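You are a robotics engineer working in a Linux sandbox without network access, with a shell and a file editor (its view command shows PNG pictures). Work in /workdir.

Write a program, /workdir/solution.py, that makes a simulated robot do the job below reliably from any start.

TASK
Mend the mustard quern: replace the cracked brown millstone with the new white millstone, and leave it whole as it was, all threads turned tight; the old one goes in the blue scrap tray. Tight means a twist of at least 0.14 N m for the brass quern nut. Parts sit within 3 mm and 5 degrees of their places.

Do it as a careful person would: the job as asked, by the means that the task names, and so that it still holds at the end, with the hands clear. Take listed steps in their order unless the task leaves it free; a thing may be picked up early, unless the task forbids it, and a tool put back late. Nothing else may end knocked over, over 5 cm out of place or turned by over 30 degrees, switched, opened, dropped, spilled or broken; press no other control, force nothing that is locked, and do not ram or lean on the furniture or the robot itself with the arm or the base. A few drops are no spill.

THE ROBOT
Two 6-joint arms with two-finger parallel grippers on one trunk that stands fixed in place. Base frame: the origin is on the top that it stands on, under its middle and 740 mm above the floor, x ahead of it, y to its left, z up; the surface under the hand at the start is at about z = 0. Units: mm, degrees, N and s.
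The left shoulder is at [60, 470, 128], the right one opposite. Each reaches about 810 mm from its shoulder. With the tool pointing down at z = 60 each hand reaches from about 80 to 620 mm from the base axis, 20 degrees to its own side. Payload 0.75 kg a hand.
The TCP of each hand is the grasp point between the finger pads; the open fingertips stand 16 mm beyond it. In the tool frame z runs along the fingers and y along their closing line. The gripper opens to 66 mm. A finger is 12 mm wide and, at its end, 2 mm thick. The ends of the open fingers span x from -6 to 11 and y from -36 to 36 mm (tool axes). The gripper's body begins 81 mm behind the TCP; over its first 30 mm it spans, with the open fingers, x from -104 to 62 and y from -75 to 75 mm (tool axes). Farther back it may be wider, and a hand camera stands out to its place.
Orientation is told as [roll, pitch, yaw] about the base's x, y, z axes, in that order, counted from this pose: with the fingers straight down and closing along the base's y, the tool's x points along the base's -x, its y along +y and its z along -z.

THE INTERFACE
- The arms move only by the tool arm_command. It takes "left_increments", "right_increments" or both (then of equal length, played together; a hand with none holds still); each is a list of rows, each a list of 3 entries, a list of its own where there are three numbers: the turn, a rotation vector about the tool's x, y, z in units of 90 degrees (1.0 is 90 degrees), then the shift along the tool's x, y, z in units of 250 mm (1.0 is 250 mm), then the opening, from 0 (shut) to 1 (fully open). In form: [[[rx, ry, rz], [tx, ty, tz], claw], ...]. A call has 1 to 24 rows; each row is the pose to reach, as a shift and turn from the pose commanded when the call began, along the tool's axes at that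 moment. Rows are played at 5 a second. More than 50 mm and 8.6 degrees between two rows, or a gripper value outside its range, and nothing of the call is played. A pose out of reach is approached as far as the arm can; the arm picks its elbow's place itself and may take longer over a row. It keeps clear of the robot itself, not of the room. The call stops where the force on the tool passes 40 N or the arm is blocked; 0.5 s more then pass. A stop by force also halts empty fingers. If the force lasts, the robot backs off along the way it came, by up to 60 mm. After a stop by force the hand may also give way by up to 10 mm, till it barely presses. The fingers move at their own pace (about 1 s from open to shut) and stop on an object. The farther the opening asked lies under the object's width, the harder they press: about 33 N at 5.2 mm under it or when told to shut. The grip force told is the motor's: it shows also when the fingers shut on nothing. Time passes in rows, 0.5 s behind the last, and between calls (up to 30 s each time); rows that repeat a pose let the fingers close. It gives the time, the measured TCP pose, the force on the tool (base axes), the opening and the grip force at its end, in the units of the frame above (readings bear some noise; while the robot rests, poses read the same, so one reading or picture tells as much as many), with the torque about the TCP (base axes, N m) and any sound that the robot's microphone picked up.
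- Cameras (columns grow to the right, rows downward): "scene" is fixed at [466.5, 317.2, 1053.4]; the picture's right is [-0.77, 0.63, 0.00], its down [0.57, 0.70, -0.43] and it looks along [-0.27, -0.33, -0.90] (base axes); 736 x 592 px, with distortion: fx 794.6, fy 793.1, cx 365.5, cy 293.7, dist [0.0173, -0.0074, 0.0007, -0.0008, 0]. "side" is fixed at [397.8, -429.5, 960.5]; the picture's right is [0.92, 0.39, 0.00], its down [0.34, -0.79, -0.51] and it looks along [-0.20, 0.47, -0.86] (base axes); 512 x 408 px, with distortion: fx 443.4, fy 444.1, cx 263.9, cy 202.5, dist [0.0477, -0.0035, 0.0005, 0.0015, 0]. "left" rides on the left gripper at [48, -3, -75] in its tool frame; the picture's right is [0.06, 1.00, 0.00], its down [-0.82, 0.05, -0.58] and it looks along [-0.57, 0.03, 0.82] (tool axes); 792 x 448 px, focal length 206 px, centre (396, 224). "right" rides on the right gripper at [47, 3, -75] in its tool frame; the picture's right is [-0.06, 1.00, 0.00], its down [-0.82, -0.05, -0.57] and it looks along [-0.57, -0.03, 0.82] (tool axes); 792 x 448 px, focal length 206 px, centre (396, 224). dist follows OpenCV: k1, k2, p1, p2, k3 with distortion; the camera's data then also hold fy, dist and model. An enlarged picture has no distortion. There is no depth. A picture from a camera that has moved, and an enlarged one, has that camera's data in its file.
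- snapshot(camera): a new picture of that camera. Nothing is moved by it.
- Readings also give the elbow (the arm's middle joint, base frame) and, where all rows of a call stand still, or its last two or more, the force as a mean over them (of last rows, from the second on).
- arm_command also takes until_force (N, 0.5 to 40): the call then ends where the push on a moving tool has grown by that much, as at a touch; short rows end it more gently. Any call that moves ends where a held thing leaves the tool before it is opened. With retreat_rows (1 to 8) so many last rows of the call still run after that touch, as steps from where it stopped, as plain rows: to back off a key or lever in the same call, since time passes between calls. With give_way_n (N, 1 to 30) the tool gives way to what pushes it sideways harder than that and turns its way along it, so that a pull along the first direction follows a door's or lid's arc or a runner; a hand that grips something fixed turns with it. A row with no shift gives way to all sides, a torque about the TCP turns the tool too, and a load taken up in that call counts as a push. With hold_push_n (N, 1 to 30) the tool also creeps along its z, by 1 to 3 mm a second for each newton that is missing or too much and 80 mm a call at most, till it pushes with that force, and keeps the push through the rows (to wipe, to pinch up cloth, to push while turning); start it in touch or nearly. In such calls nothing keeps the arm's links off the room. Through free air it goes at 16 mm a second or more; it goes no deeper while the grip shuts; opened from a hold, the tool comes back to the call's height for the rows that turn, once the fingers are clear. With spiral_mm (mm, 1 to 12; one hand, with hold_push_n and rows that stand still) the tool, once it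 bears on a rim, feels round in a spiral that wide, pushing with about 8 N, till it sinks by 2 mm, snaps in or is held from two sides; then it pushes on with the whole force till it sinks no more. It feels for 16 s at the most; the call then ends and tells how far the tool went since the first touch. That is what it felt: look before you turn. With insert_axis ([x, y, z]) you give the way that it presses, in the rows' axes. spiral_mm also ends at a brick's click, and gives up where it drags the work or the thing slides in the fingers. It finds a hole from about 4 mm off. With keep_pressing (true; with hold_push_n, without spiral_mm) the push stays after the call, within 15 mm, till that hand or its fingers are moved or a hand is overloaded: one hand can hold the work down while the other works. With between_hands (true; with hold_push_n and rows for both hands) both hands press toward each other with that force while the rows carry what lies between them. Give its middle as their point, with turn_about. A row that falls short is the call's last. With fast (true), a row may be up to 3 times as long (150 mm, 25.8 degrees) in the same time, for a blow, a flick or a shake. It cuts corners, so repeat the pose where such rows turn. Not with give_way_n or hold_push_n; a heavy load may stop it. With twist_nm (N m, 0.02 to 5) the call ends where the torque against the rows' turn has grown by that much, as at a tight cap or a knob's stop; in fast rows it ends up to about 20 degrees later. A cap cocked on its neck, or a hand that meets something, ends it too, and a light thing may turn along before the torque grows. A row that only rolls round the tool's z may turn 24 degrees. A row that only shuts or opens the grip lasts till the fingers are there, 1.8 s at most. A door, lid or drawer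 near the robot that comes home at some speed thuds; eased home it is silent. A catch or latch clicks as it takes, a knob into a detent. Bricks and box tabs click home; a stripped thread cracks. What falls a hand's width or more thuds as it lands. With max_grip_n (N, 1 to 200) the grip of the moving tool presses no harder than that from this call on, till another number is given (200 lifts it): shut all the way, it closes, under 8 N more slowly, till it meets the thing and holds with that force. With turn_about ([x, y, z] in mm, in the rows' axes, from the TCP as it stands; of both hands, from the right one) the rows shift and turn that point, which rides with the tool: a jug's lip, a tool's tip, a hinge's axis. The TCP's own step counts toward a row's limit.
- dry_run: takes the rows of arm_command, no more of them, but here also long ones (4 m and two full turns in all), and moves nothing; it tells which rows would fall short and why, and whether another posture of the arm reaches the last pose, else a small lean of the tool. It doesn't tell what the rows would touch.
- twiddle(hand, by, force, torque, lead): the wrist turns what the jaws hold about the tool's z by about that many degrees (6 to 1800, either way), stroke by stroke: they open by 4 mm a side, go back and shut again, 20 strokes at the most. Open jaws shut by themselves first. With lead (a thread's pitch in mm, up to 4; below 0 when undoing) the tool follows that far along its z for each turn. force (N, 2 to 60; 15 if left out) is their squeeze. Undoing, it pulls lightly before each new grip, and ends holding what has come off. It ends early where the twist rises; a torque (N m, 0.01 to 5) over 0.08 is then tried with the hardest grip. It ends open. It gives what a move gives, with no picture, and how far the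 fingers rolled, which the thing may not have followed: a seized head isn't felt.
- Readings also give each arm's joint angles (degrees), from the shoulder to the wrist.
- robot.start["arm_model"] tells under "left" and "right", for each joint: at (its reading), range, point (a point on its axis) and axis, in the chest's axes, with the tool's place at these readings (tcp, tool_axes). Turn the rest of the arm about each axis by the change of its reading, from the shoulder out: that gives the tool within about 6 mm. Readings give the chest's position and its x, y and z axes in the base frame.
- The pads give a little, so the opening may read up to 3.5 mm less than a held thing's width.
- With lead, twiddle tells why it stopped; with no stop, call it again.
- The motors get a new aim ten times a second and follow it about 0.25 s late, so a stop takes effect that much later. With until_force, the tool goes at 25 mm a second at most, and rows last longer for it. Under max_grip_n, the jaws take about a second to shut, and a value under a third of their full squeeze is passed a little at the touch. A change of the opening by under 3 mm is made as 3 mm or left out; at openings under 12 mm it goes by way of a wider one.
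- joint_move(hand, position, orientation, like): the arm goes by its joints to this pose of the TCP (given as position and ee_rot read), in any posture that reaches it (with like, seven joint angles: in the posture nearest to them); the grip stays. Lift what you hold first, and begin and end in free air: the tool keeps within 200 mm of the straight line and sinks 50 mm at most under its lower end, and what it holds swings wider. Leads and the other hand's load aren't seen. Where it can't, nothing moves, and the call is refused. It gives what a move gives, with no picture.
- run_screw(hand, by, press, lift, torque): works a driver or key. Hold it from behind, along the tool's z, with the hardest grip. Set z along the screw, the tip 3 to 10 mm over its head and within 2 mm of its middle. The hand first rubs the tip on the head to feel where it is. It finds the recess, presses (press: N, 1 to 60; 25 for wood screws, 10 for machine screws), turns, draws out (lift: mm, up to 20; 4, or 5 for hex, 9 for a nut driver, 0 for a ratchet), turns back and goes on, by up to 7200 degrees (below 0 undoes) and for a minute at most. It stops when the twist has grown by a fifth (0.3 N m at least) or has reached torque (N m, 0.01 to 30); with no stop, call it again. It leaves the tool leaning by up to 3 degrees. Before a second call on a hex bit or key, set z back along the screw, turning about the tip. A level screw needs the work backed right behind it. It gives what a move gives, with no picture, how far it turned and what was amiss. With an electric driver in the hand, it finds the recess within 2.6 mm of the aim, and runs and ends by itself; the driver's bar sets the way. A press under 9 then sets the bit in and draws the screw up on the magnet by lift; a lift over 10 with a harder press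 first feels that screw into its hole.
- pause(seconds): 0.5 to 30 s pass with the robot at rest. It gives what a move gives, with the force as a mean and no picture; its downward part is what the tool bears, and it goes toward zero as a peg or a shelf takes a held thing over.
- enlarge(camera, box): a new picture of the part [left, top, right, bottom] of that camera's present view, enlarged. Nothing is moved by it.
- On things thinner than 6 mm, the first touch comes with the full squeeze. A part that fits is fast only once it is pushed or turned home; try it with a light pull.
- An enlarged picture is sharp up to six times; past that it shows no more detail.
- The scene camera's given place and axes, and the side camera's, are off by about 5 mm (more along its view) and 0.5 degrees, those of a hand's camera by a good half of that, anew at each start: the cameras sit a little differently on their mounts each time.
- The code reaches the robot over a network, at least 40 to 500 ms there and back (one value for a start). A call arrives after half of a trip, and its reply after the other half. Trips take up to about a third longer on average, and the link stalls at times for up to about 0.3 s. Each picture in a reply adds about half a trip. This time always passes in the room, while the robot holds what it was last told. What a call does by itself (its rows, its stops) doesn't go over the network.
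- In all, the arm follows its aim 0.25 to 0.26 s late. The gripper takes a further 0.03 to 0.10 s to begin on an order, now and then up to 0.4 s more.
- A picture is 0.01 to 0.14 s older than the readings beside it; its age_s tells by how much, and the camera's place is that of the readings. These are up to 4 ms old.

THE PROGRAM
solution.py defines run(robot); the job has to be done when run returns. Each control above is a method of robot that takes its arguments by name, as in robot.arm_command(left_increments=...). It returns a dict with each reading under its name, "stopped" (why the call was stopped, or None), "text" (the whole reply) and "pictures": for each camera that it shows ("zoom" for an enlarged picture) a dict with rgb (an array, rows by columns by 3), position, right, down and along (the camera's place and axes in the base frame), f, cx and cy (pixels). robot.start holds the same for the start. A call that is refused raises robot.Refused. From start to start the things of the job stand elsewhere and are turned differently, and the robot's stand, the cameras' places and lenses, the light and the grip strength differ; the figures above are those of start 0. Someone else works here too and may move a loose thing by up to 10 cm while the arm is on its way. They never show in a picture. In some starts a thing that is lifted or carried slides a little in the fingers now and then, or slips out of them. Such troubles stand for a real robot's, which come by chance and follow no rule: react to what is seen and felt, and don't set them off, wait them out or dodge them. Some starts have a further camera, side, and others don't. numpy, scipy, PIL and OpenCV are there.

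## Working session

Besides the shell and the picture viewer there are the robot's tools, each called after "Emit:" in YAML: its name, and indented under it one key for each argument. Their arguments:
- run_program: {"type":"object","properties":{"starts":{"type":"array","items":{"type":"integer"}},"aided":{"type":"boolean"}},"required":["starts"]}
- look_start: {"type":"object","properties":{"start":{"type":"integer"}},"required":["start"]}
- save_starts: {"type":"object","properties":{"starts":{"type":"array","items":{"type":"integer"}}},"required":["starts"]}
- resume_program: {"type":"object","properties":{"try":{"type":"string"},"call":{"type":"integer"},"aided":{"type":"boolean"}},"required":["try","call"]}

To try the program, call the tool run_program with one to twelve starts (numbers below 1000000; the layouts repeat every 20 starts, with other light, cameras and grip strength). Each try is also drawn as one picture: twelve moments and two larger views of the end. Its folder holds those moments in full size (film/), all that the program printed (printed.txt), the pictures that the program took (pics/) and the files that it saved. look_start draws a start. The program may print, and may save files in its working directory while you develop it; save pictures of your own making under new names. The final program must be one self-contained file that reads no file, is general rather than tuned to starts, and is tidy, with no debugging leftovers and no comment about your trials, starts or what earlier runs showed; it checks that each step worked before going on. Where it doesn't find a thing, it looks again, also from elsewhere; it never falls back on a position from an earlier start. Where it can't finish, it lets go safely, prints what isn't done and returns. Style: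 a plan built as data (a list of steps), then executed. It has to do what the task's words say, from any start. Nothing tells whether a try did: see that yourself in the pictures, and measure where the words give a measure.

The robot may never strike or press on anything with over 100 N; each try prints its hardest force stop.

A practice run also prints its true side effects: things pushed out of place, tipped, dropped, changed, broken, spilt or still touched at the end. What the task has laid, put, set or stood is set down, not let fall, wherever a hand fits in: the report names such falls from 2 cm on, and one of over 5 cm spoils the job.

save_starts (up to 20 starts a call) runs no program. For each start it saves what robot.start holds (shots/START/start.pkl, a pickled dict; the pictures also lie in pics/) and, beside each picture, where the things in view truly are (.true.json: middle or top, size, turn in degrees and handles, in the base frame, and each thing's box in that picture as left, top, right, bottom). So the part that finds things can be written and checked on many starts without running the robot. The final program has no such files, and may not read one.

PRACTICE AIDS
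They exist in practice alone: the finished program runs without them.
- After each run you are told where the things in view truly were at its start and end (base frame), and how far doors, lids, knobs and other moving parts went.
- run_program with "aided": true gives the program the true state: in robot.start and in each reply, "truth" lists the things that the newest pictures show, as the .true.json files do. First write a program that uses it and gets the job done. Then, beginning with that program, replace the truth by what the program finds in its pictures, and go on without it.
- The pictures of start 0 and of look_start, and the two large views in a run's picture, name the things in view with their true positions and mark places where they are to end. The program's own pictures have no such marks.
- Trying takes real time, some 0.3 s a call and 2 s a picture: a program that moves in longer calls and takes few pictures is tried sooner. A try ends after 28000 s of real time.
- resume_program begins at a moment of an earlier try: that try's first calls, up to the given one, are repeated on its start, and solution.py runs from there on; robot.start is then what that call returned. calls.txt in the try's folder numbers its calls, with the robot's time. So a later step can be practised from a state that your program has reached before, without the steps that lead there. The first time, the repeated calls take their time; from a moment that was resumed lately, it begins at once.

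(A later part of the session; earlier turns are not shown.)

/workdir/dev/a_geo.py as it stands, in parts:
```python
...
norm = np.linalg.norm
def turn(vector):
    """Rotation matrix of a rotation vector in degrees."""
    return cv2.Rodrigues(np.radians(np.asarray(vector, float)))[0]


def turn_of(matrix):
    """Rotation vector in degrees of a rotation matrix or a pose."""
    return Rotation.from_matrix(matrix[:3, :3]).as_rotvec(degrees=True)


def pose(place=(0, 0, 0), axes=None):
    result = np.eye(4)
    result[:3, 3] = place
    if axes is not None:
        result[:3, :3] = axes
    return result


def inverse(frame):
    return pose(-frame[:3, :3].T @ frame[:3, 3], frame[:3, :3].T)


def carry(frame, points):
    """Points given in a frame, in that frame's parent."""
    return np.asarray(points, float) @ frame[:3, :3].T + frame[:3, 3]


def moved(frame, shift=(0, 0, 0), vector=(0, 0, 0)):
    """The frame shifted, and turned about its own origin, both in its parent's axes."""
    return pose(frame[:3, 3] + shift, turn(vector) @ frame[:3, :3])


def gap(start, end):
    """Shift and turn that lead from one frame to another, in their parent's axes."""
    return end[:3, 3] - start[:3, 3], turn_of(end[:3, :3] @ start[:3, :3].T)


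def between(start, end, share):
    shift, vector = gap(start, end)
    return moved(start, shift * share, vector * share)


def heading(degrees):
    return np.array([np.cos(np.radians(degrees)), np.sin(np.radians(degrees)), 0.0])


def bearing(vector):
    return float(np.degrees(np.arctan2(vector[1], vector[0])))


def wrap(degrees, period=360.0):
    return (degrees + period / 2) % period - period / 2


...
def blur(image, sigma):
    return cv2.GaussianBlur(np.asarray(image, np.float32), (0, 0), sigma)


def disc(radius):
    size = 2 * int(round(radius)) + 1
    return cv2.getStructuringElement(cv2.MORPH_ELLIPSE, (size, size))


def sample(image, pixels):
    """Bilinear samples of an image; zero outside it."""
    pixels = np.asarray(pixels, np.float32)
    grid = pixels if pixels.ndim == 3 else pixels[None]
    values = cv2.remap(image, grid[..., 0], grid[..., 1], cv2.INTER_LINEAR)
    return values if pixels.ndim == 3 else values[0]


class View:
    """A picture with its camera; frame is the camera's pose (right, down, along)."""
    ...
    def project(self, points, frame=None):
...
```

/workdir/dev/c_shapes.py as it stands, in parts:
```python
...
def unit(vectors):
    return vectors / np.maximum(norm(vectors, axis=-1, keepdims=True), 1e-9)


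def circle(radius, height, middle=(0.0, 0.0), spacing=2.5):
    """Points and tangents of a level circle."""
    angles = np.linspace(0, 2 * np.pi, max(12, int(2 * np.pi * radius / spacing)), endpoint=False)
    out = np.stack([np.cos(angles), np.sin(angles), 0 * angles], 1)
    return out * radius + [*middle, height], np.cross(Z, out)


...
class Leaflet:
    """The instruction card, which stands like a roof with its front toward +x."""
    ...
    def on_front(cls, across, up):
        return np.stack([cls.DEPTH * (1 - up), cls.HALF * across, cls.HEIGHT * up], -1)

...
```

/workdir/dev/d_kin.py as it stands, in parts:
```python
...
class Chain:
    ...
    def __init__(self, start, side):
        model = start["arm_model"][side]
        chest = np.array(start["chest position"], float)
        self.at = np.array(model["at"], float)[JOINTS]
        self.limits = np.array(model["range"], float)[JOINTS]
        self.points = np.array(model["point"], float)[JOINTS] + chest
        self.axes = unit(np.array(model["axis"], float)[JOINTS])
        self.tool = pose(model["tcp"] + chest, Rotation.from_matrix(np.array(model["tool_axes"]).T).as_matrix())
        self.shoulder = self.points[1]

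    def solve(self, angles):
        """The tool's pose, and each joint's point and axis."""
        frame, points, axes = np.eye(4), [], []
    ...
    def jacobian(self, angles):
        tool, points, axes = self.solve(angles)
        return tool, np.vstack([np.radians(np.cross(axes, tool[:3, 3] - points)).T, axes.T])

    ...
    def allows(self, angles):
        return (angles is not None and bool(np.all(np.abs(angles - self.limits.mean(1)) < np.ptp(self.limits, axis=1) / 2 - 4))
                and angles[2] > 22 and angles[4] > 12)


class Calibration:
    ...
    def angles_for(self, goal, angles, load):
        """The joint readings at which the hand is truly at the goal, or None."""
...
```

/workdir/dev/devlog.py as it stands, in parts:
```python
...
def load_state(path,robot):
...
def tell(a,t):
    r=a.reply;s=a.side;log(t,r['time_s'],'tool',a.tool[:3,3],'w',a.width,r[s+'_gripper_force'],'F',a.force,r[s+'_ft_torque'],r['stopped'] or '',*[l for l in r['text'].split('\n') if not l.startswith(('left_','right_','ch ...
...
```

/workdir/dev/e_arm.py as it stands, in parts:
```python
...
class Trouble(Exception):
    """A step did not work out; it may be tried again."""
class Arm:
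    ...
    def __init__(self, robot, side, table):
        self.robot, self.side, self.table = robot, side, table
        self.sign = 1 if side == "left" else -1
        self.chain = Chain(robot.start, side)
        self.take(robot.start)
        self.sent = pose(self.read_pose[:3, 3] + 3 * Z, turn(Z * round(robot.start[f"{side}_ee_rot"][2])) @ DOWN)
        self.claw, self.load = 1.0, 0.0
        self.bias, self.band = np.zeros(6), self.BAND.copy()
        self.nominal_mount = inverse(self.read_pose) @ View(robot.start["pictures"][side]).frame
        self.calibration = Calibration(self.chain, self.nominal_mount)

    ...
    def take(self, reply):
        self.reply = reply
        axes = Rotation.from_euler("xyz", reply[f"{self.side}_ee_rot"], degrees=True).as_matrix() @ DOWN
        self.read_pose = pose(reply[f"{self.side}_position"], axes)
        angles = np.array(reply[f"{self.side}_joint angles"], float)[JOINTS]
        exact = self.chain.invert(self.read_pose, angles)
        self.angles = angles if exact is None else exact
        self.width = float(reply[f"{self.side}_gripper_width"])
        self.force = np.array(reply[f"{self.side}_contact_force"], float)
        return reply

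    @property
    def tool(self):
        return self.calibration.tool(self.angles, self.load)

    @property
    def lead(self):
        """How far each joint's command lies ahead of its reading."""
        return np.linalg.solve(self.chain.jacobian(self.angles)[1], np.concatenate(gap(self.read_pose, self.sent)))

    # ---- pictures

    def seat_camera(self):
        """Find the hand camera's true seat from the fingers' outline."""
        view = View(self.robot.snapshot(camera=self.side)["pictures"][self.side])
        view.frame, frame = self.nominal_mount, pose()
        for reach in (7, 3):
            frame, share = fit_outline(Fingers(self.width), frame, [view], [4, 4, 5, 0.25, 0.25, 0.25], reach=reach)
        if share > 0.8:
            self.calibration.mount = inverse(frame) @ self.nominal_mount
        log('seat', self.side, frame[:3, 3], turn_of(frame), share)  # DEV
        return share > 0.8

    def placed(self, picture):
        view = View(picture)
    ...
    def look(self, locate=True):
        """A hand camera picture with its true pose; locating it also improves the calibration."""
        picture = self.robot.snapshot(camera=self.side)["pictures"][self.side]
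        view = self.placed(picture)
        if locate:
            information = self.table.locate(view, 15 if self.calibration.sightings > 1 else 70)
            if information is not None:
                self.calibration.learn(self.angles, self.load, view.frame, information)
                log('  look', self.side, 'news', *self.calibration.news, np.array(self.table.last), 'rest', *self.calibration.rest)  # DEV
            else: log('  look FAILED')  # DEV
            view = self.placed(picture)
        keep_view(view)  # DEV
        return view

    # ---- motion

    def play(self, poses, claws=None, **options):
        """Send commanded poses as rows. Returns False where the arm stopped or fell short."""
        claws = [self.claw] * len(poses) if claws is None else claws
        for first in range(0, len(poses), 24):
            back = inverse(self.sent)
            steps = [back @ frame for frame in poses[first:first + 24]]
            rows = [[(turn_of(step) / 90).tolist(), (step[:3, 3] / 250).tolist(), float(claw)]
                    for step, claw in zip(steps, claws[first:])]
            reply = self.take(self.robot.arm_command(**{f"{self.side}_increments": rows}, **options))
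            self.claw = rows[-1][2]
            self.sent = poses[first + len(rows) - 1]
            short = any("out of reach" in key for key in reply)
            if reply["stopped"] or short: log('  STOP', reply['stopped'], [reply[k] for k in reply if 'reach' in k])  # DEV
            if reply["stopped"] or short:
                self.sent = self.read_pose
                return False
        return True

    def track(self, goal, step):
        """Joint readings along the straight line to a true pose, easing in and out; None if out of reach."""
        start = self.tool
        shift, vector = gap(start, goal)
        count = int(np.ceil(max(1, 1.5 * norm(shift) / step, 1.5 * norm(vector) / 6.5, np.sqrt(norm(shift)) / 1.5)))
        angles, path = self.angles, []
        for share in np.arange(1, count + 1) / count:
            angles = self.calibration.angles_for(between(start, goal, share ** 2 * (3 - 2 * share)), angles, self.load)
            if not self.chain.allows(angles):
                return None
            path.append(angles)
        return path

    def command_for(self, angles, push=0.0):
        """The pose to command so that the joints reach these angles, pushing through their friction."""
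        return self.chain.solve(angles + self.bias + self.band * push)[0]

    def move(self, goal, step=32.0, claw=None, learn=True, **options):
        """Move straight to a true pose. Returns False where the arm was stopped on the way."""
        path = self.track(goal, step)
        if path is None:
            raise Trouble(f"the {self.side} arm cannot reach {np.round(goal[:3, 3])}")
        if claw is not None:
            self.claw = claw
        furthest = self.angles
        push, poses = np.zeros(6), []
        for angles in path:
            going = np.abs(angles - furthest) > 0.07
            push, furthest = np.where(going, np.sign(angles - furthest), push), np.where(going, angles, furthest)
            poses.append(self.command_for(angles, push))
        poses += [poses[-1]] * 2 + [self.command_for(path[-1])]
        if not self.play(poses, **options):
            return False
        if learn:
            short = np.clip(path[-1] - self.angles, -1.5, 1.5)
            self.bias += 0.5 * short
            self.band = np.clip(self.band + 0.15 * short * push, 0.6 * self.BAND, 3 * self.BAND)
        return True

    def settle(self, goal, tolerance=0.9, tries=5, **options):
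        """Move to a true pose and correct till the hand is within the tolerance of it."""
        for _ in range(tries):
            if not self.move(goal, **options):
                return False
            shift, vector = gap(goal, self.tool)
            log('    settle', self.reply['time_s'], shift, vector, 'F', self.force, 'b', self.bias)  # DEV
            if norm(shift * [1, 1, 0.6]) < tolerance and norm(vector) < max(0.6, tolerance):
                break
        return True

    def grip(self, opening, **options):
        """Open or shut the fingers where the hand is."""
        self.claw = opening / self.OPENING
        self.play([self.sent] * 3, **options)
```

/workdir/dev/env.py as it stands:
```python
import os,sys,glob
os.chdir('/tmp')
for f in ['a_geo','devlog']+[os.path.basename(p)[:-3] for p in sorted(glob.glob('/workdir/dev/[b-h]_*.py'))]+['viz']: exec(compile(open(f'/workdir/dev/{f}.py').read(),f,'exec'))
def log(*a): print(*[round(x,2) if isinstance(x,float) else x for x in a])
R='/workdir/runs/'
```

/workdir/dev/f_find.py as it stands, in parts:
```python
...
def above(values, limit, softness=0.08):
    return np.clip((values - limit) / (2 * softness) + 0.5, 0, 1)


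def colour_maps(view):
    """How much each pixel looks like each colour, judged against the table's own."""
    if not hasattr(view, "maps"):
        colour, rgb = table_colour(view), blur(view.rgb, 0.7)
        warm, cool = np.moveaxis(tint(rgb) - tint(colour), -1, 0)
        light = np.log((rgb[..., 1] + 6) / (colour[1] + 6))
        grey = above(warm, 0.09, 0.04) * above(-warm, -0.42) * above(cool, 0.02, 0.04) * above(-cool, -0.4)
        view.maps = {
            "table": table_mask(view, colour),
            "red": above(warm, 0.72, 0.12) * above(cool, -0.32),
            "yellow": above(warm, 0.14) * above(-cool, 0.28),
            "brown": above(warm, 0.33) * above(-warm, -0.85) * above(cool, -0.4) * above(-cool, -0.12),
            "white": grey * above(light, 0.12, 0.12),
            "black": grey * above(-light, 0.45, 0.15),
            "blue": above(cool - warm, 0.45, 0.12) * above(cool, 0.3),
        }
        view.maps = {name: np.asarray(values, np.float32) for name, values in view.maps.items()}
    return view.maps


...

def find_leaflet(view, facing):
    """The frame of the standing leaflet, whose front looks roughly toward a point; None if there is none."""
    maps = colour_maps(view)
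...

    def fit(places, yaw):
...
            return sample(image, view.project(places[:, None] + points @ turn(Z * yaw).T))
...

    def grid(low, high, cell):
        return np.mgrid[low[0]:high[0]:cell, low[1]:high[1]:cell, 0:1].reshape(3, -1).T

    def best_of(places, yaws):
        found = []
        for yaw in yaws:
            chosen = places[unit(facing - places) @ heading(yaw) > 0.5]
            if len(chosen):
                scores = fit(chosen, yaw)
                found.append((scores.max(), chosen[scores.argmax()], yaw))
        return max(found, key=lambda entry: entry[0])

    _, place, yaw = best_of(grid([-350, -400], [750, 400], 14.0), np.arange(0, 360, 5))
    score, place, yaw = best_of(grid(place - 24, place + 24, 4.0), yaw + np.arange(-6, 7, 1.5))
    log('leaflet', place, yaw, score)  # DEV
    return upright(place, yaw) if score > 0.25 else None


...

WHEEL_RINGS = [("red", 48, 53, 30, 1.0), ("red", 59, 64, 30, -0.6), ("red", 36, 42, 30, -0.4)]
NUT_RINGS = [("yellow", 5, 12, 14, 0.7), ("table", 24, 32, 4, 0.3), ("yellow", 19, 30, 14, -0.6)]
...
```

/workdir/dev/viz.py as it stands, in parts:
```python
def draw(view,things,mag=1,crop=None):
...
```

View /tmp/m.png

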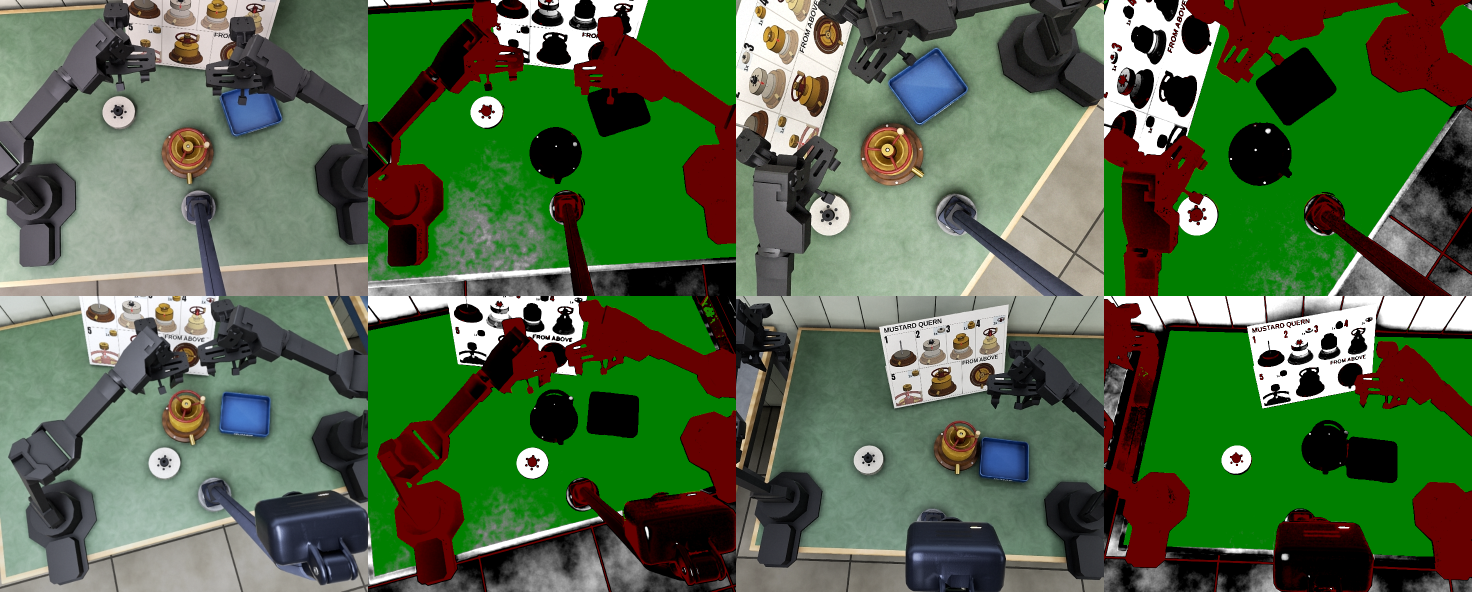

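```bash
cd /workdir; python3 - <<'E'
p='/workdir/dev/f_find.py';s=open(p).read()
a=s.index('    maps = colour_maps(view)\n    paper');b=s.index('    def grid(low')
s=s[:a]+'''    maps = colour_maps(view)
    table = blur(maps["table"], 2)
    paper = blur(cv2.dilate(maps["white"] * (1 - maps["table"]), disc(2)), 2)
    face = Leaflet.on_front(*(values.ravel() for values in np.meshgrid(np.linspace(-0.9, 0.9, 5), [0.1, 0.4, 0.8])))
    across = np.concatenate([np.linspace(-0.9, 0.9, 12), np.repeat([-1, 1], 6)])
    up = np.concatenate([np.zeros(12), np.tile(np.linspace(0.08, 0.8, 6), 2)])
    within = Leaflet.on_front(across * 0.96, np.maximum(up, 0.04))
    beyond = Leaflet.on_front(across * 1.05, up) + np.outer(up == 0, 11 * X)

    def fit(places, yaw):
        def at(image, points):
            return sample(image, view.project(places[:, None] + points @ turn(Z * yaw).T))
        return (at(paper, within) * at(table, beyond)).mean(1) + (0.2 * at(paper, face) - at(table, face)).mean(1)

'''+s[b:]
s=s.replace('[750, 400], 16.0), np.arange(0, 360, 6))','[750, 400], 14.0), np.arange(0, 360, 5))').replace('score > 0.7 else','score > 0.25 else')
open(p,'w').write(s)
E
cat > /tmp/t.py <<'E'
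exec(open('/workdir/dev/env.py').read())
import json
for s in range(20):
    st=pickle.load(open(f'/workdir/shots/{s}/start.pkl','rb'));T={}
    for f in sorted(glob.glob(f'/workdir/shots/{s}/pics/*.true.json')):
        for t in json.load(open(f))['things']: T.setdefault(t['name'],t)
    v=View(st['pictures']['scene']);t1=time.time();o=[]
    log=lambda *a:o.extend(a[1:])
    L=find_leaflet(v,np.array([150,0,0]))
    print(s,*[round(float(x),2) if np.ndim(x)==0 else x for x in o],T.get('quern leaflet',{}).get('centre'),T.get('quern leaflet',{}).get('yaw',0)+270,round(time.time()-t1,1))
E
python3 /tmp/t.py
```

```text
0 [-154.   44.    0.] -1.5 0.8 None 270 0.6
1 [570. -44.   0.] 173.0 0.95 [579.0, -53.0, 133.0] 171.0 0.6
2 [484.  80.   0.] 183.0 0.83 [483.0, 86.0, 133.0] 182.0 0.6
3 [448. -96.   0.] 183.5 0.85 [444.0, -103.0, 133.0] 182.0 0.6
4 [-182.  -22.    0.] 1.5 1.02 None 270 0.6
5 [-214.   12.    0.] 5.0 1.05 None 270 0.5
6 [-220.   16.    0.] 11.5 1.04 None 270 0.6
7 [-168.  -36.    0.] 5.0 1.08 None 270 0.6
8 [-270.  214.    0.] 0.0 0.53 [536.0, -33.0, 133.0] 170.0 0.6
9 [ 550. -120.    0.] 201.5 0.47 [529.0, -40.0, 133.0] 200.0 0.6
10 [528. 122.   0.] 168.5 0.82 [526.0, 138.0, 133.0] 168.0 0.6
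11 [574. -26.   0.] 198.0 0.93 [565.0, -31.0, 133.0] 194.0 0.6
12 [-186.  -72.    0.] 6.5 1.01 None 270 0.6
13 [-238.   62.    0.] 356.5 1.0 None 270 0.6
14 [524.  10.   0.] 191.5 1.12 None 270 0.6
15 [504. -74.   0.] 193.5 1.01 [504.0, -93.0, 133.0] 192.0 0.6
16 [-196.  114.    0.] 353.5 1.06 None 270 0.6
17 [-200.  -72.    0.] 353.5 0.99 None 270 0.6
18 [514.  38.   0.] 196.5 1.04 [510.0, 34.0, 133.0] 194.0 0.6
19 [-172.  180.    0.] 0.0 0.57 [570.0, 64.0, 133.0] 160.0 0.5
```

```bash
cd /workdir; python3 - <<'E'
p='/workdir/dev/f_find.py';s=open(p).read()
s=s.replace('''def find_leaflet(view, facing):
    """The frame of the standing leaflet, whose front looks roughly toward a point; None if there is none."""''','''def find_leaflet(view, low, high):
    """The frame of a leaflet that stands between two corners and faces the robot; None if there is none."""''')
s=s.replace('unit(facing - places) @ heading(yaw) > 0.5','unit(places) @ heading(yaw) < -0.5')
s=s.replace('grid([-350, -400], [750, 400], 14.0)','grid(low, high, 14.0)').replace('score > 0.25 else','score > 0.35 else')
a=s.index('WHEEL_RINGS = ')
s=s[:a]+'''def stone_yaw(view, frame):
    """The direction of one of a stone's six feed holes."""
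    angles = np.arange(0.0, 360.0, 2.0)
    pixels = view.project(carry(frame, np.array([21 * heading(a) + 26 * Z for a in angles])))
    light, seen = sample(blur(view.rgb[..., 1], 1.0), pixels), sample(view.clear, pixels)
    dark = (np.median(light) - light) * seen
    return float(np.degrees(np.angle(dark @ np.exp(6j * np.radians(angles)))) / 6)


'''+s[a:]
s=s.replace('''"brown": above(warm, 0.33) * above(-warm, -0.85) * above(cool, -0.4) * above(-cool, -0.12),''','''"brown": above(warm, 0.3) * above(-warm, -0.75) * above(cool, -0.36) * above(-cool, -0.08),''')
open(p,'w').write(s)

p='/workdir/dev/e_arm.py';s=open(p).read()
a=s.index('    # ---- motion')
s=s[:a]+'''    # ---- motion

    def posture(self, goal):
        """The joint readings at which the hand is truly at the goal; None if it is out of reach."""
        wrist = goal[:3, 3] - self.chain.hand * goal[:3, 2] - self.chain.shoulder
        if not 150 < norm(wrist) < self.chain.reach + 25:
            return None
        guess = np.array([bearing(wrist), 15.0, 90.0, 0.0, 80.0, 0.0])
        guess[5] = wrap(guess[0] - bearing(-goal[:3, 0]))
        angles = self.calibration.angles_for(goal, guess, self.load)
        if angles is not None:
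            angles[5] = wrap(angles[5])
        return angles if self.chain.allows(angles) else None

    def straight(self, start, goal, angles):
        """Joint readings along a straight line between true poses, as far as the arm gets."""
        shift, vector = gap(start, goal)
        count = int(np.ceil(max(1, norm(shift) / 15, norm(vector) / 10) - 1e-6))
        line = [angles]
        for share in np.arange(1, count + 1) / count:
            angles = self.calibration.angles_for(between(start, goal, share), angles, self.load)
            if not self.chain.allows(angles):
                return line, False
            line.append(angles)
        return line, True

    def paced(self, line, step):
        """The rows along a line of joint readings, easing in and out."""
        tools = [self.chain.solve(angles)[0] for angles in line]
        gaps = np.array([[norm(part) for part in gap(a, b)] for a, b in zip(tools, tools[1:])])
        way = np.cumsum([0, *np.max(gaps / [step, 7.0] + 1e-6, axis=1)])
        count = int(np.ceil(max(1, 1.5 * way[-1], np.sqrt(gaps[:, 0].sum()) / 1.5)))
        shares = np.arange(1, count + 1) / count
        return [np.array([np.interp(way[-1] * share ** 2 * (3 - 2 * share), way, joint) for joint in np.transpose(line)])
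                for share in shares]

    def play(self, poses, claws=None, **options):
        """Send commanded poses as rows. Returns False where the arm stopped or fell short."""
        targets, last = [], self.sent
        for frame, claw in zip(poses, claws or [self.claw] * len(poses)):
            shift, vector = gap(last, frame)
            rolls = norm(shift) + norm(np.cross(vector, frame[:3, 2])) < 1e-4
            count = int(max(norm(shift) / 48, norm(vector) / (23.5 if rolls else 8.4))) + 1
            targets += [(between(last, frame, (i + 1) / count), claw) for i in range(count)]
            last = frame
        for first in range(0, len(targets), 24):
            batch = targets[first:first + 24]
            steps = [(inverse(self.sent) @ frame, claw) for frame, claw in batch]
            rows = [[(turn_of(step) / 90).tolist(), (step[:3, 3] / 250).tolist(), float(claw)] for step, claw in steps]
            reply = self.take(self.robot.arm_command(**{f"{self.side}_increments": rows}, **options))
            self.sent, self.claw = batch[-1]
            if reply["stopped"] or any("out of reach" in key for key in reply):
                tell(self, '  STOP')  # DEV
                self.sent = self.read_pose
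                return False
        return True

    def command_for(self, angles, push=0.0):
        """The pose to command so that the joints reach these angles, pushing through their friction."""
        return self.chain.solve(angles + self.bias + self.band * push)[0]

    def follow(self, legs, step=32.0, learn=True, **options):
        """Run along lines of joint readings. Returns False where the arm was stopped on the way."""
        rows = [angles for line in legs if len(line) > 1 for angles in self.paced(line, step)]
        furthest, push, poses = self.angles, np.zeros(6), []
        for angles in rows:
            going = np.abs(angles - furthest) > 0.07
            push, furthest = np.where(going, np.sign(angles - furthest), push), np.where(going, angles, furthest)
            poses.append(self.command_for(angles, push))
        if not self.play(poses + [poses[-1]] * 2 + [self.command_for(rows[-1])], **options):
            return False
        if learn:
            short = np.clip(rows[-1] - self.angles, -1.5, 1.5)
            self.bias += 0.5 * short
            self.band = np.clip(self.band + 0.15 * short * push, 0.6 * self.BAND, 3 * self.BAND)
        return True

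    def move(self, goal, **options):
        """Move straight to a true pose. Returns False where the arm was stopped on the way."""
        line, reached = self.straight(self.tool, goal, self.angles)
        if not reached:
            raise Trouble(f"the {self.side} arm cannot reach {np.round(goal[:3, 3])}")
        return self.follow([line], **options)

    def settle(self, goal, tolerance=0.9, tries=4, **options):
        """Move to a true pose and correct till the hand is within the tolerance of it."""
        for _ in range(tries):
            if not self.move(goal, **options):
                return False
            shift, vector = gap(goal, self.tool)
            log('    settle', self.reply['time_s'], shift, vector, 'F', self.force, 'b', self.bias)  # DEV
            if norm(shift * [1, 1, 0.6]) < tolerance and norm(vector) < max(0.6, tolerance):
                break
        return True

    def grip(self, opening, **options):
        """Open or shut the fingers where the hand is."""
        self.play([self.sent] * 2, [opening / self.OPENING] * 2, **options)
'''
s=s.replace('''        self.claw, self.load = 1.0, 0.0
''','''        self.claw, self.part, self.in_hand, self.seated = 1.0, None, None, False
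''')
s=s.replace('''    @property
    def lead(self):
        """How far each joint's command lies ahead of its reading."""
        return np.linalg.solve(self.chain.jacobian(self.angles)[1], np.concatenate(gap(self.read_pose, self.sent)))
''','''    @property
    def load(self):
        return self.part.load if self.part else 0.0
''')
s=s.replace('''        return share > 0.8

''','''        self.seated = share > 0.8

''')
s=s.replace('''        picture = self.robot.snapshot(camera=self.side)["pictures"][self.side]
        view = self.placed(picture)
''','''        picture = self.robot.snapshot(camera=self.side)["pictures"][self.side]
        if not self.seated and self.part is None:
            self.seat_camera(View(picture))
        view = self.placed(picture)
''')
s=s.replace('''    def seat_camera(self):''','''    def seat_camera(self, view):''').replace('''        view = View(self.robot.snapshot(camera=self.side)["pictures"][self.side])
        view.frame, frame''','''        view.frame, frame''')
s=s.replace('''        self.force = np.array(reply[f"{self.side}_contact_force"], float)
''','''        self.force = np.array(reply[f"{self.side}_contact_force"], float)
        self.torque = np.array(reply[f"{self.side}_ft_torque"], float)
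''')
open(p,'w').write(s)

p='/workdir/dev/d_kin.py';s=open(p).read()
s=s.replace('''        self.shoulder = self.points[1]
''','''        self.shoulder = self.points[1]
        self.reach = norm(np.diff(self.points[[1, 2, 4]], axis=0), axis=1).sum()
        self.hand = norm(self.tool[:3, 3] - self.points[4])
''')
open(p,'w').write(s)
E
cat > dev/g_room.py <<'E'


# ---------------------------------------------------------------- keeping clear

def block(x, y, z):
    """Points that fill a box."""
    return np.stack(np.meshgrid(*(np.linspace(a, b, int((b - a) / 22) + 2) for a, b in (x, y, z))), -1).reshape(-1, 3)


HAND = np.vstack([block((-6, 11), (-25, 25), (0, 16)), block((-12, 20), (-42, 42), (-30, -12)),
                  block((-20, 30), (-68, 68), (-66, -46)), block((-45, 40), (-75, 75), (-111, -81)),
                  block((30, 66), (-18, 18), (-111, -64)), block((-140, 0), (-45, 45), (-170, -81))])


class Room:
    """What the hands have to keep clear of. A post is an upright cylinder: x, y, radius, top."""

    MARGIN, FOREARM = 12.0, 45.0
    SWERVES = [(0, 0, 0), (0, 0, 40), (60, 0, 0), (0, 60, 0), (0, -60, 0), (-60, 0, 0), (120, 0, 30), (0, 120, 30),
               (0, -120, 30)]

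    def __init__(self, arms):
        self.leaflets = []
        self.robot_posts = [(0, 0, 30, 2000), (0, 0, 58, 70)]
        for arm in arms:
            self.robot_posts += [(*arm.chain.shoulder[:2], 105, 110), (*arm.chain.shoulder[:2], 70, 260)]

    def distance(self, arm, points, posts):
        """How far each point lies from the nearest post or leaflet."""
        posts = np.vstack([self.robot_posts + np.array([*arm.calibration.state[12:14], 0, 0]), *posts])
        out = norm(points[:, None, :2] - posts[:, :2], axis=-1) - posts[:, 2]
        up = points[:, None, 2] - posts[:, 3]
        distances = np.where((out > 0) & (up > 0), np.hypot(out, up), np.maximum(out, up)).min(1)
        for frame in self.leaflets:
            distances = np.minimum(distances, Leaflet.distance(carry(inverse(frame), points)) - 10)
        return distances

    def clearance(self, arm, angles, posts, travelling=False):
        """The least room round the hand and forearm; when travelling also round its load and over the table."""
        points = HAND
        if travelling and arm.part:
            points = np.vstack([HAND, carry(arm.in_hand, arm.part.hull)])
        points = carry(arm.calibration.tool(angles, arm.load), points)
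        joints = arm.chain.solve(angles)[1] + arm.calibration.state[12:15]
        forearm = np.linspace(joints[2], joints[4], 8)
        room = min(self.distance(arm, points, posts).min(), self.distance(arm, forearm, posts).min() - self.FOREARM)
        return min(room, points[:, 2].min()) if travelling else room

    def ease(self, arm, goal, rise, posts):
        """How well a hand can work at a pose and rise from it; None if it cannot."""
        worst = 45.0
        for frame in (moved(goal, rise * Z), goal):
            angles = arm.posture(frame)
            if angles is None or abs(angles[5]) > 160:
                return None
            worst = min(worst, self.clearance(arm, angles, posts))
        return worst - 0.1 * abs(angles[5]) if worst > 6 else None

    def route(self, arm, goal, posts):
        """Lines of joint readings that lead to the goal: up, across and down."""
        last = arm.posture(goal)
        if last is None:
            raise Trouble(f"the {arm.side} arm cannot reach {np.round(goal[:3, 3])}")
        columns = [arm.straight(frame, moved(frame, 210 * Z), angles)[0]
                   for frame, angles in ((arm.tool, arm.angles), (goal, last))]
        rooms = [[self.clearance(arm, angles, posts, True) for angles in column] for column in columns]
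        need = min(self.MARGIN, max(rooms[0]) - 2, max(rooms[1]) - 2)
        levels = [[i for i, room in enumerate(column) if room >= need] for column in rooms]
        choices = sorted((i + j + 0.03 * abs(i - j) + 0.1 * norm(swerve), i, j, swerve)
                         for i in levels[0] for j in levels[1] for swerve in self.SWERVES)
        shares = np.linspace(0, 1, 25)[:, None]
        for _, i, j, swerve in choices:
            start, end = columns[0][i], columns[1][j]
            bulge = np.linalg.lstsq(arm.chain.jacobian((start + end) / 2)[1], [*swerve, 0, 0, 0], rcond=1e-3)[0]
            line = start + shares * (end - start) + 4 * shares * (1 - shares) * bulge
            if all(arm.chain.allows(line[k]) and self.clearance(arm, line[k], posts, True) >= need - 2
                   for k in sorted(range(1, 24), key=lambda k: k % 4)):
                log('  route', i, j, swerve, need)  # DEV
                return [columns[0][:i + 1], line, columns[1][j::-1]]
        raise Trouble(f"the {arm.side} arm has no free way to {np.round(goal[:3, 3])}")
E
cat > /tmp/t.py <<'E'
exec(open('/workdir/dev/env.py').read())
arms,sc,N,W,C,H=load_state(R+'011_start0/state_coverup.pkl',None)
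a=arms['right'];print(a.chain.points,a.calibration.state[12:16])
import json
def pic(run,name):
    j=json.load(open(R+run+'/pics/'+name+'.json'));j['rgb']=cv2.imread(R+run+'/pics/'+name+'.png')[...,::-1];return View(j)
print(sorted(os.listdir(R+'009_start0/pics'))[-12:])
arms,sc,N,W=load_state(R+'009_start0/state_nutup.pkl',None);a=arms['right']
v=pic('009_start0',[f for f in sorted(os.listdir(R+'009_start0/pics')) if 'scene.png' in f][-1][:-4])
im=draw(v,[],3);T=a.calibration.tool(a.angles,0)
for p in v.project(carry(T,HAND)): cv2.circle(im,tuple((p*3+1).astype(int)),2,(0,255,255),-1)
c=(v.project(T[:3,3]+60*Z)*3).astype(int);im=im[c[1]-380:c[1]+300,c[0]-400:c[0]+400]
cv2.imwrite('/tmp/m.png',grid([draw(v,[],3)[c[1]-380:c[1]+300,c[0]-400:c[0]+400],im],2))
E
python3 /tmp/t.py
```

```text
[[  60.  -469.9   80. ]
 [  60.  -469.9  128. ]
 [  91.4 -445.5  431.3]
 [ 246.2 -325.3  471.2]
 [ 323.6 -265.2  491.2]
 [ 322.4 -266.   386.5]] [24.72 -1.18  0.09 -0.21]
['014_right.json', '014_right.png', '019_right.json', '019_right.png', '023_right.json', '023_right.png', '074_right.json', '074_right.png', '076_scene.json', '076_scene.png', '077_zoom.json', '077_zoom.png']
```

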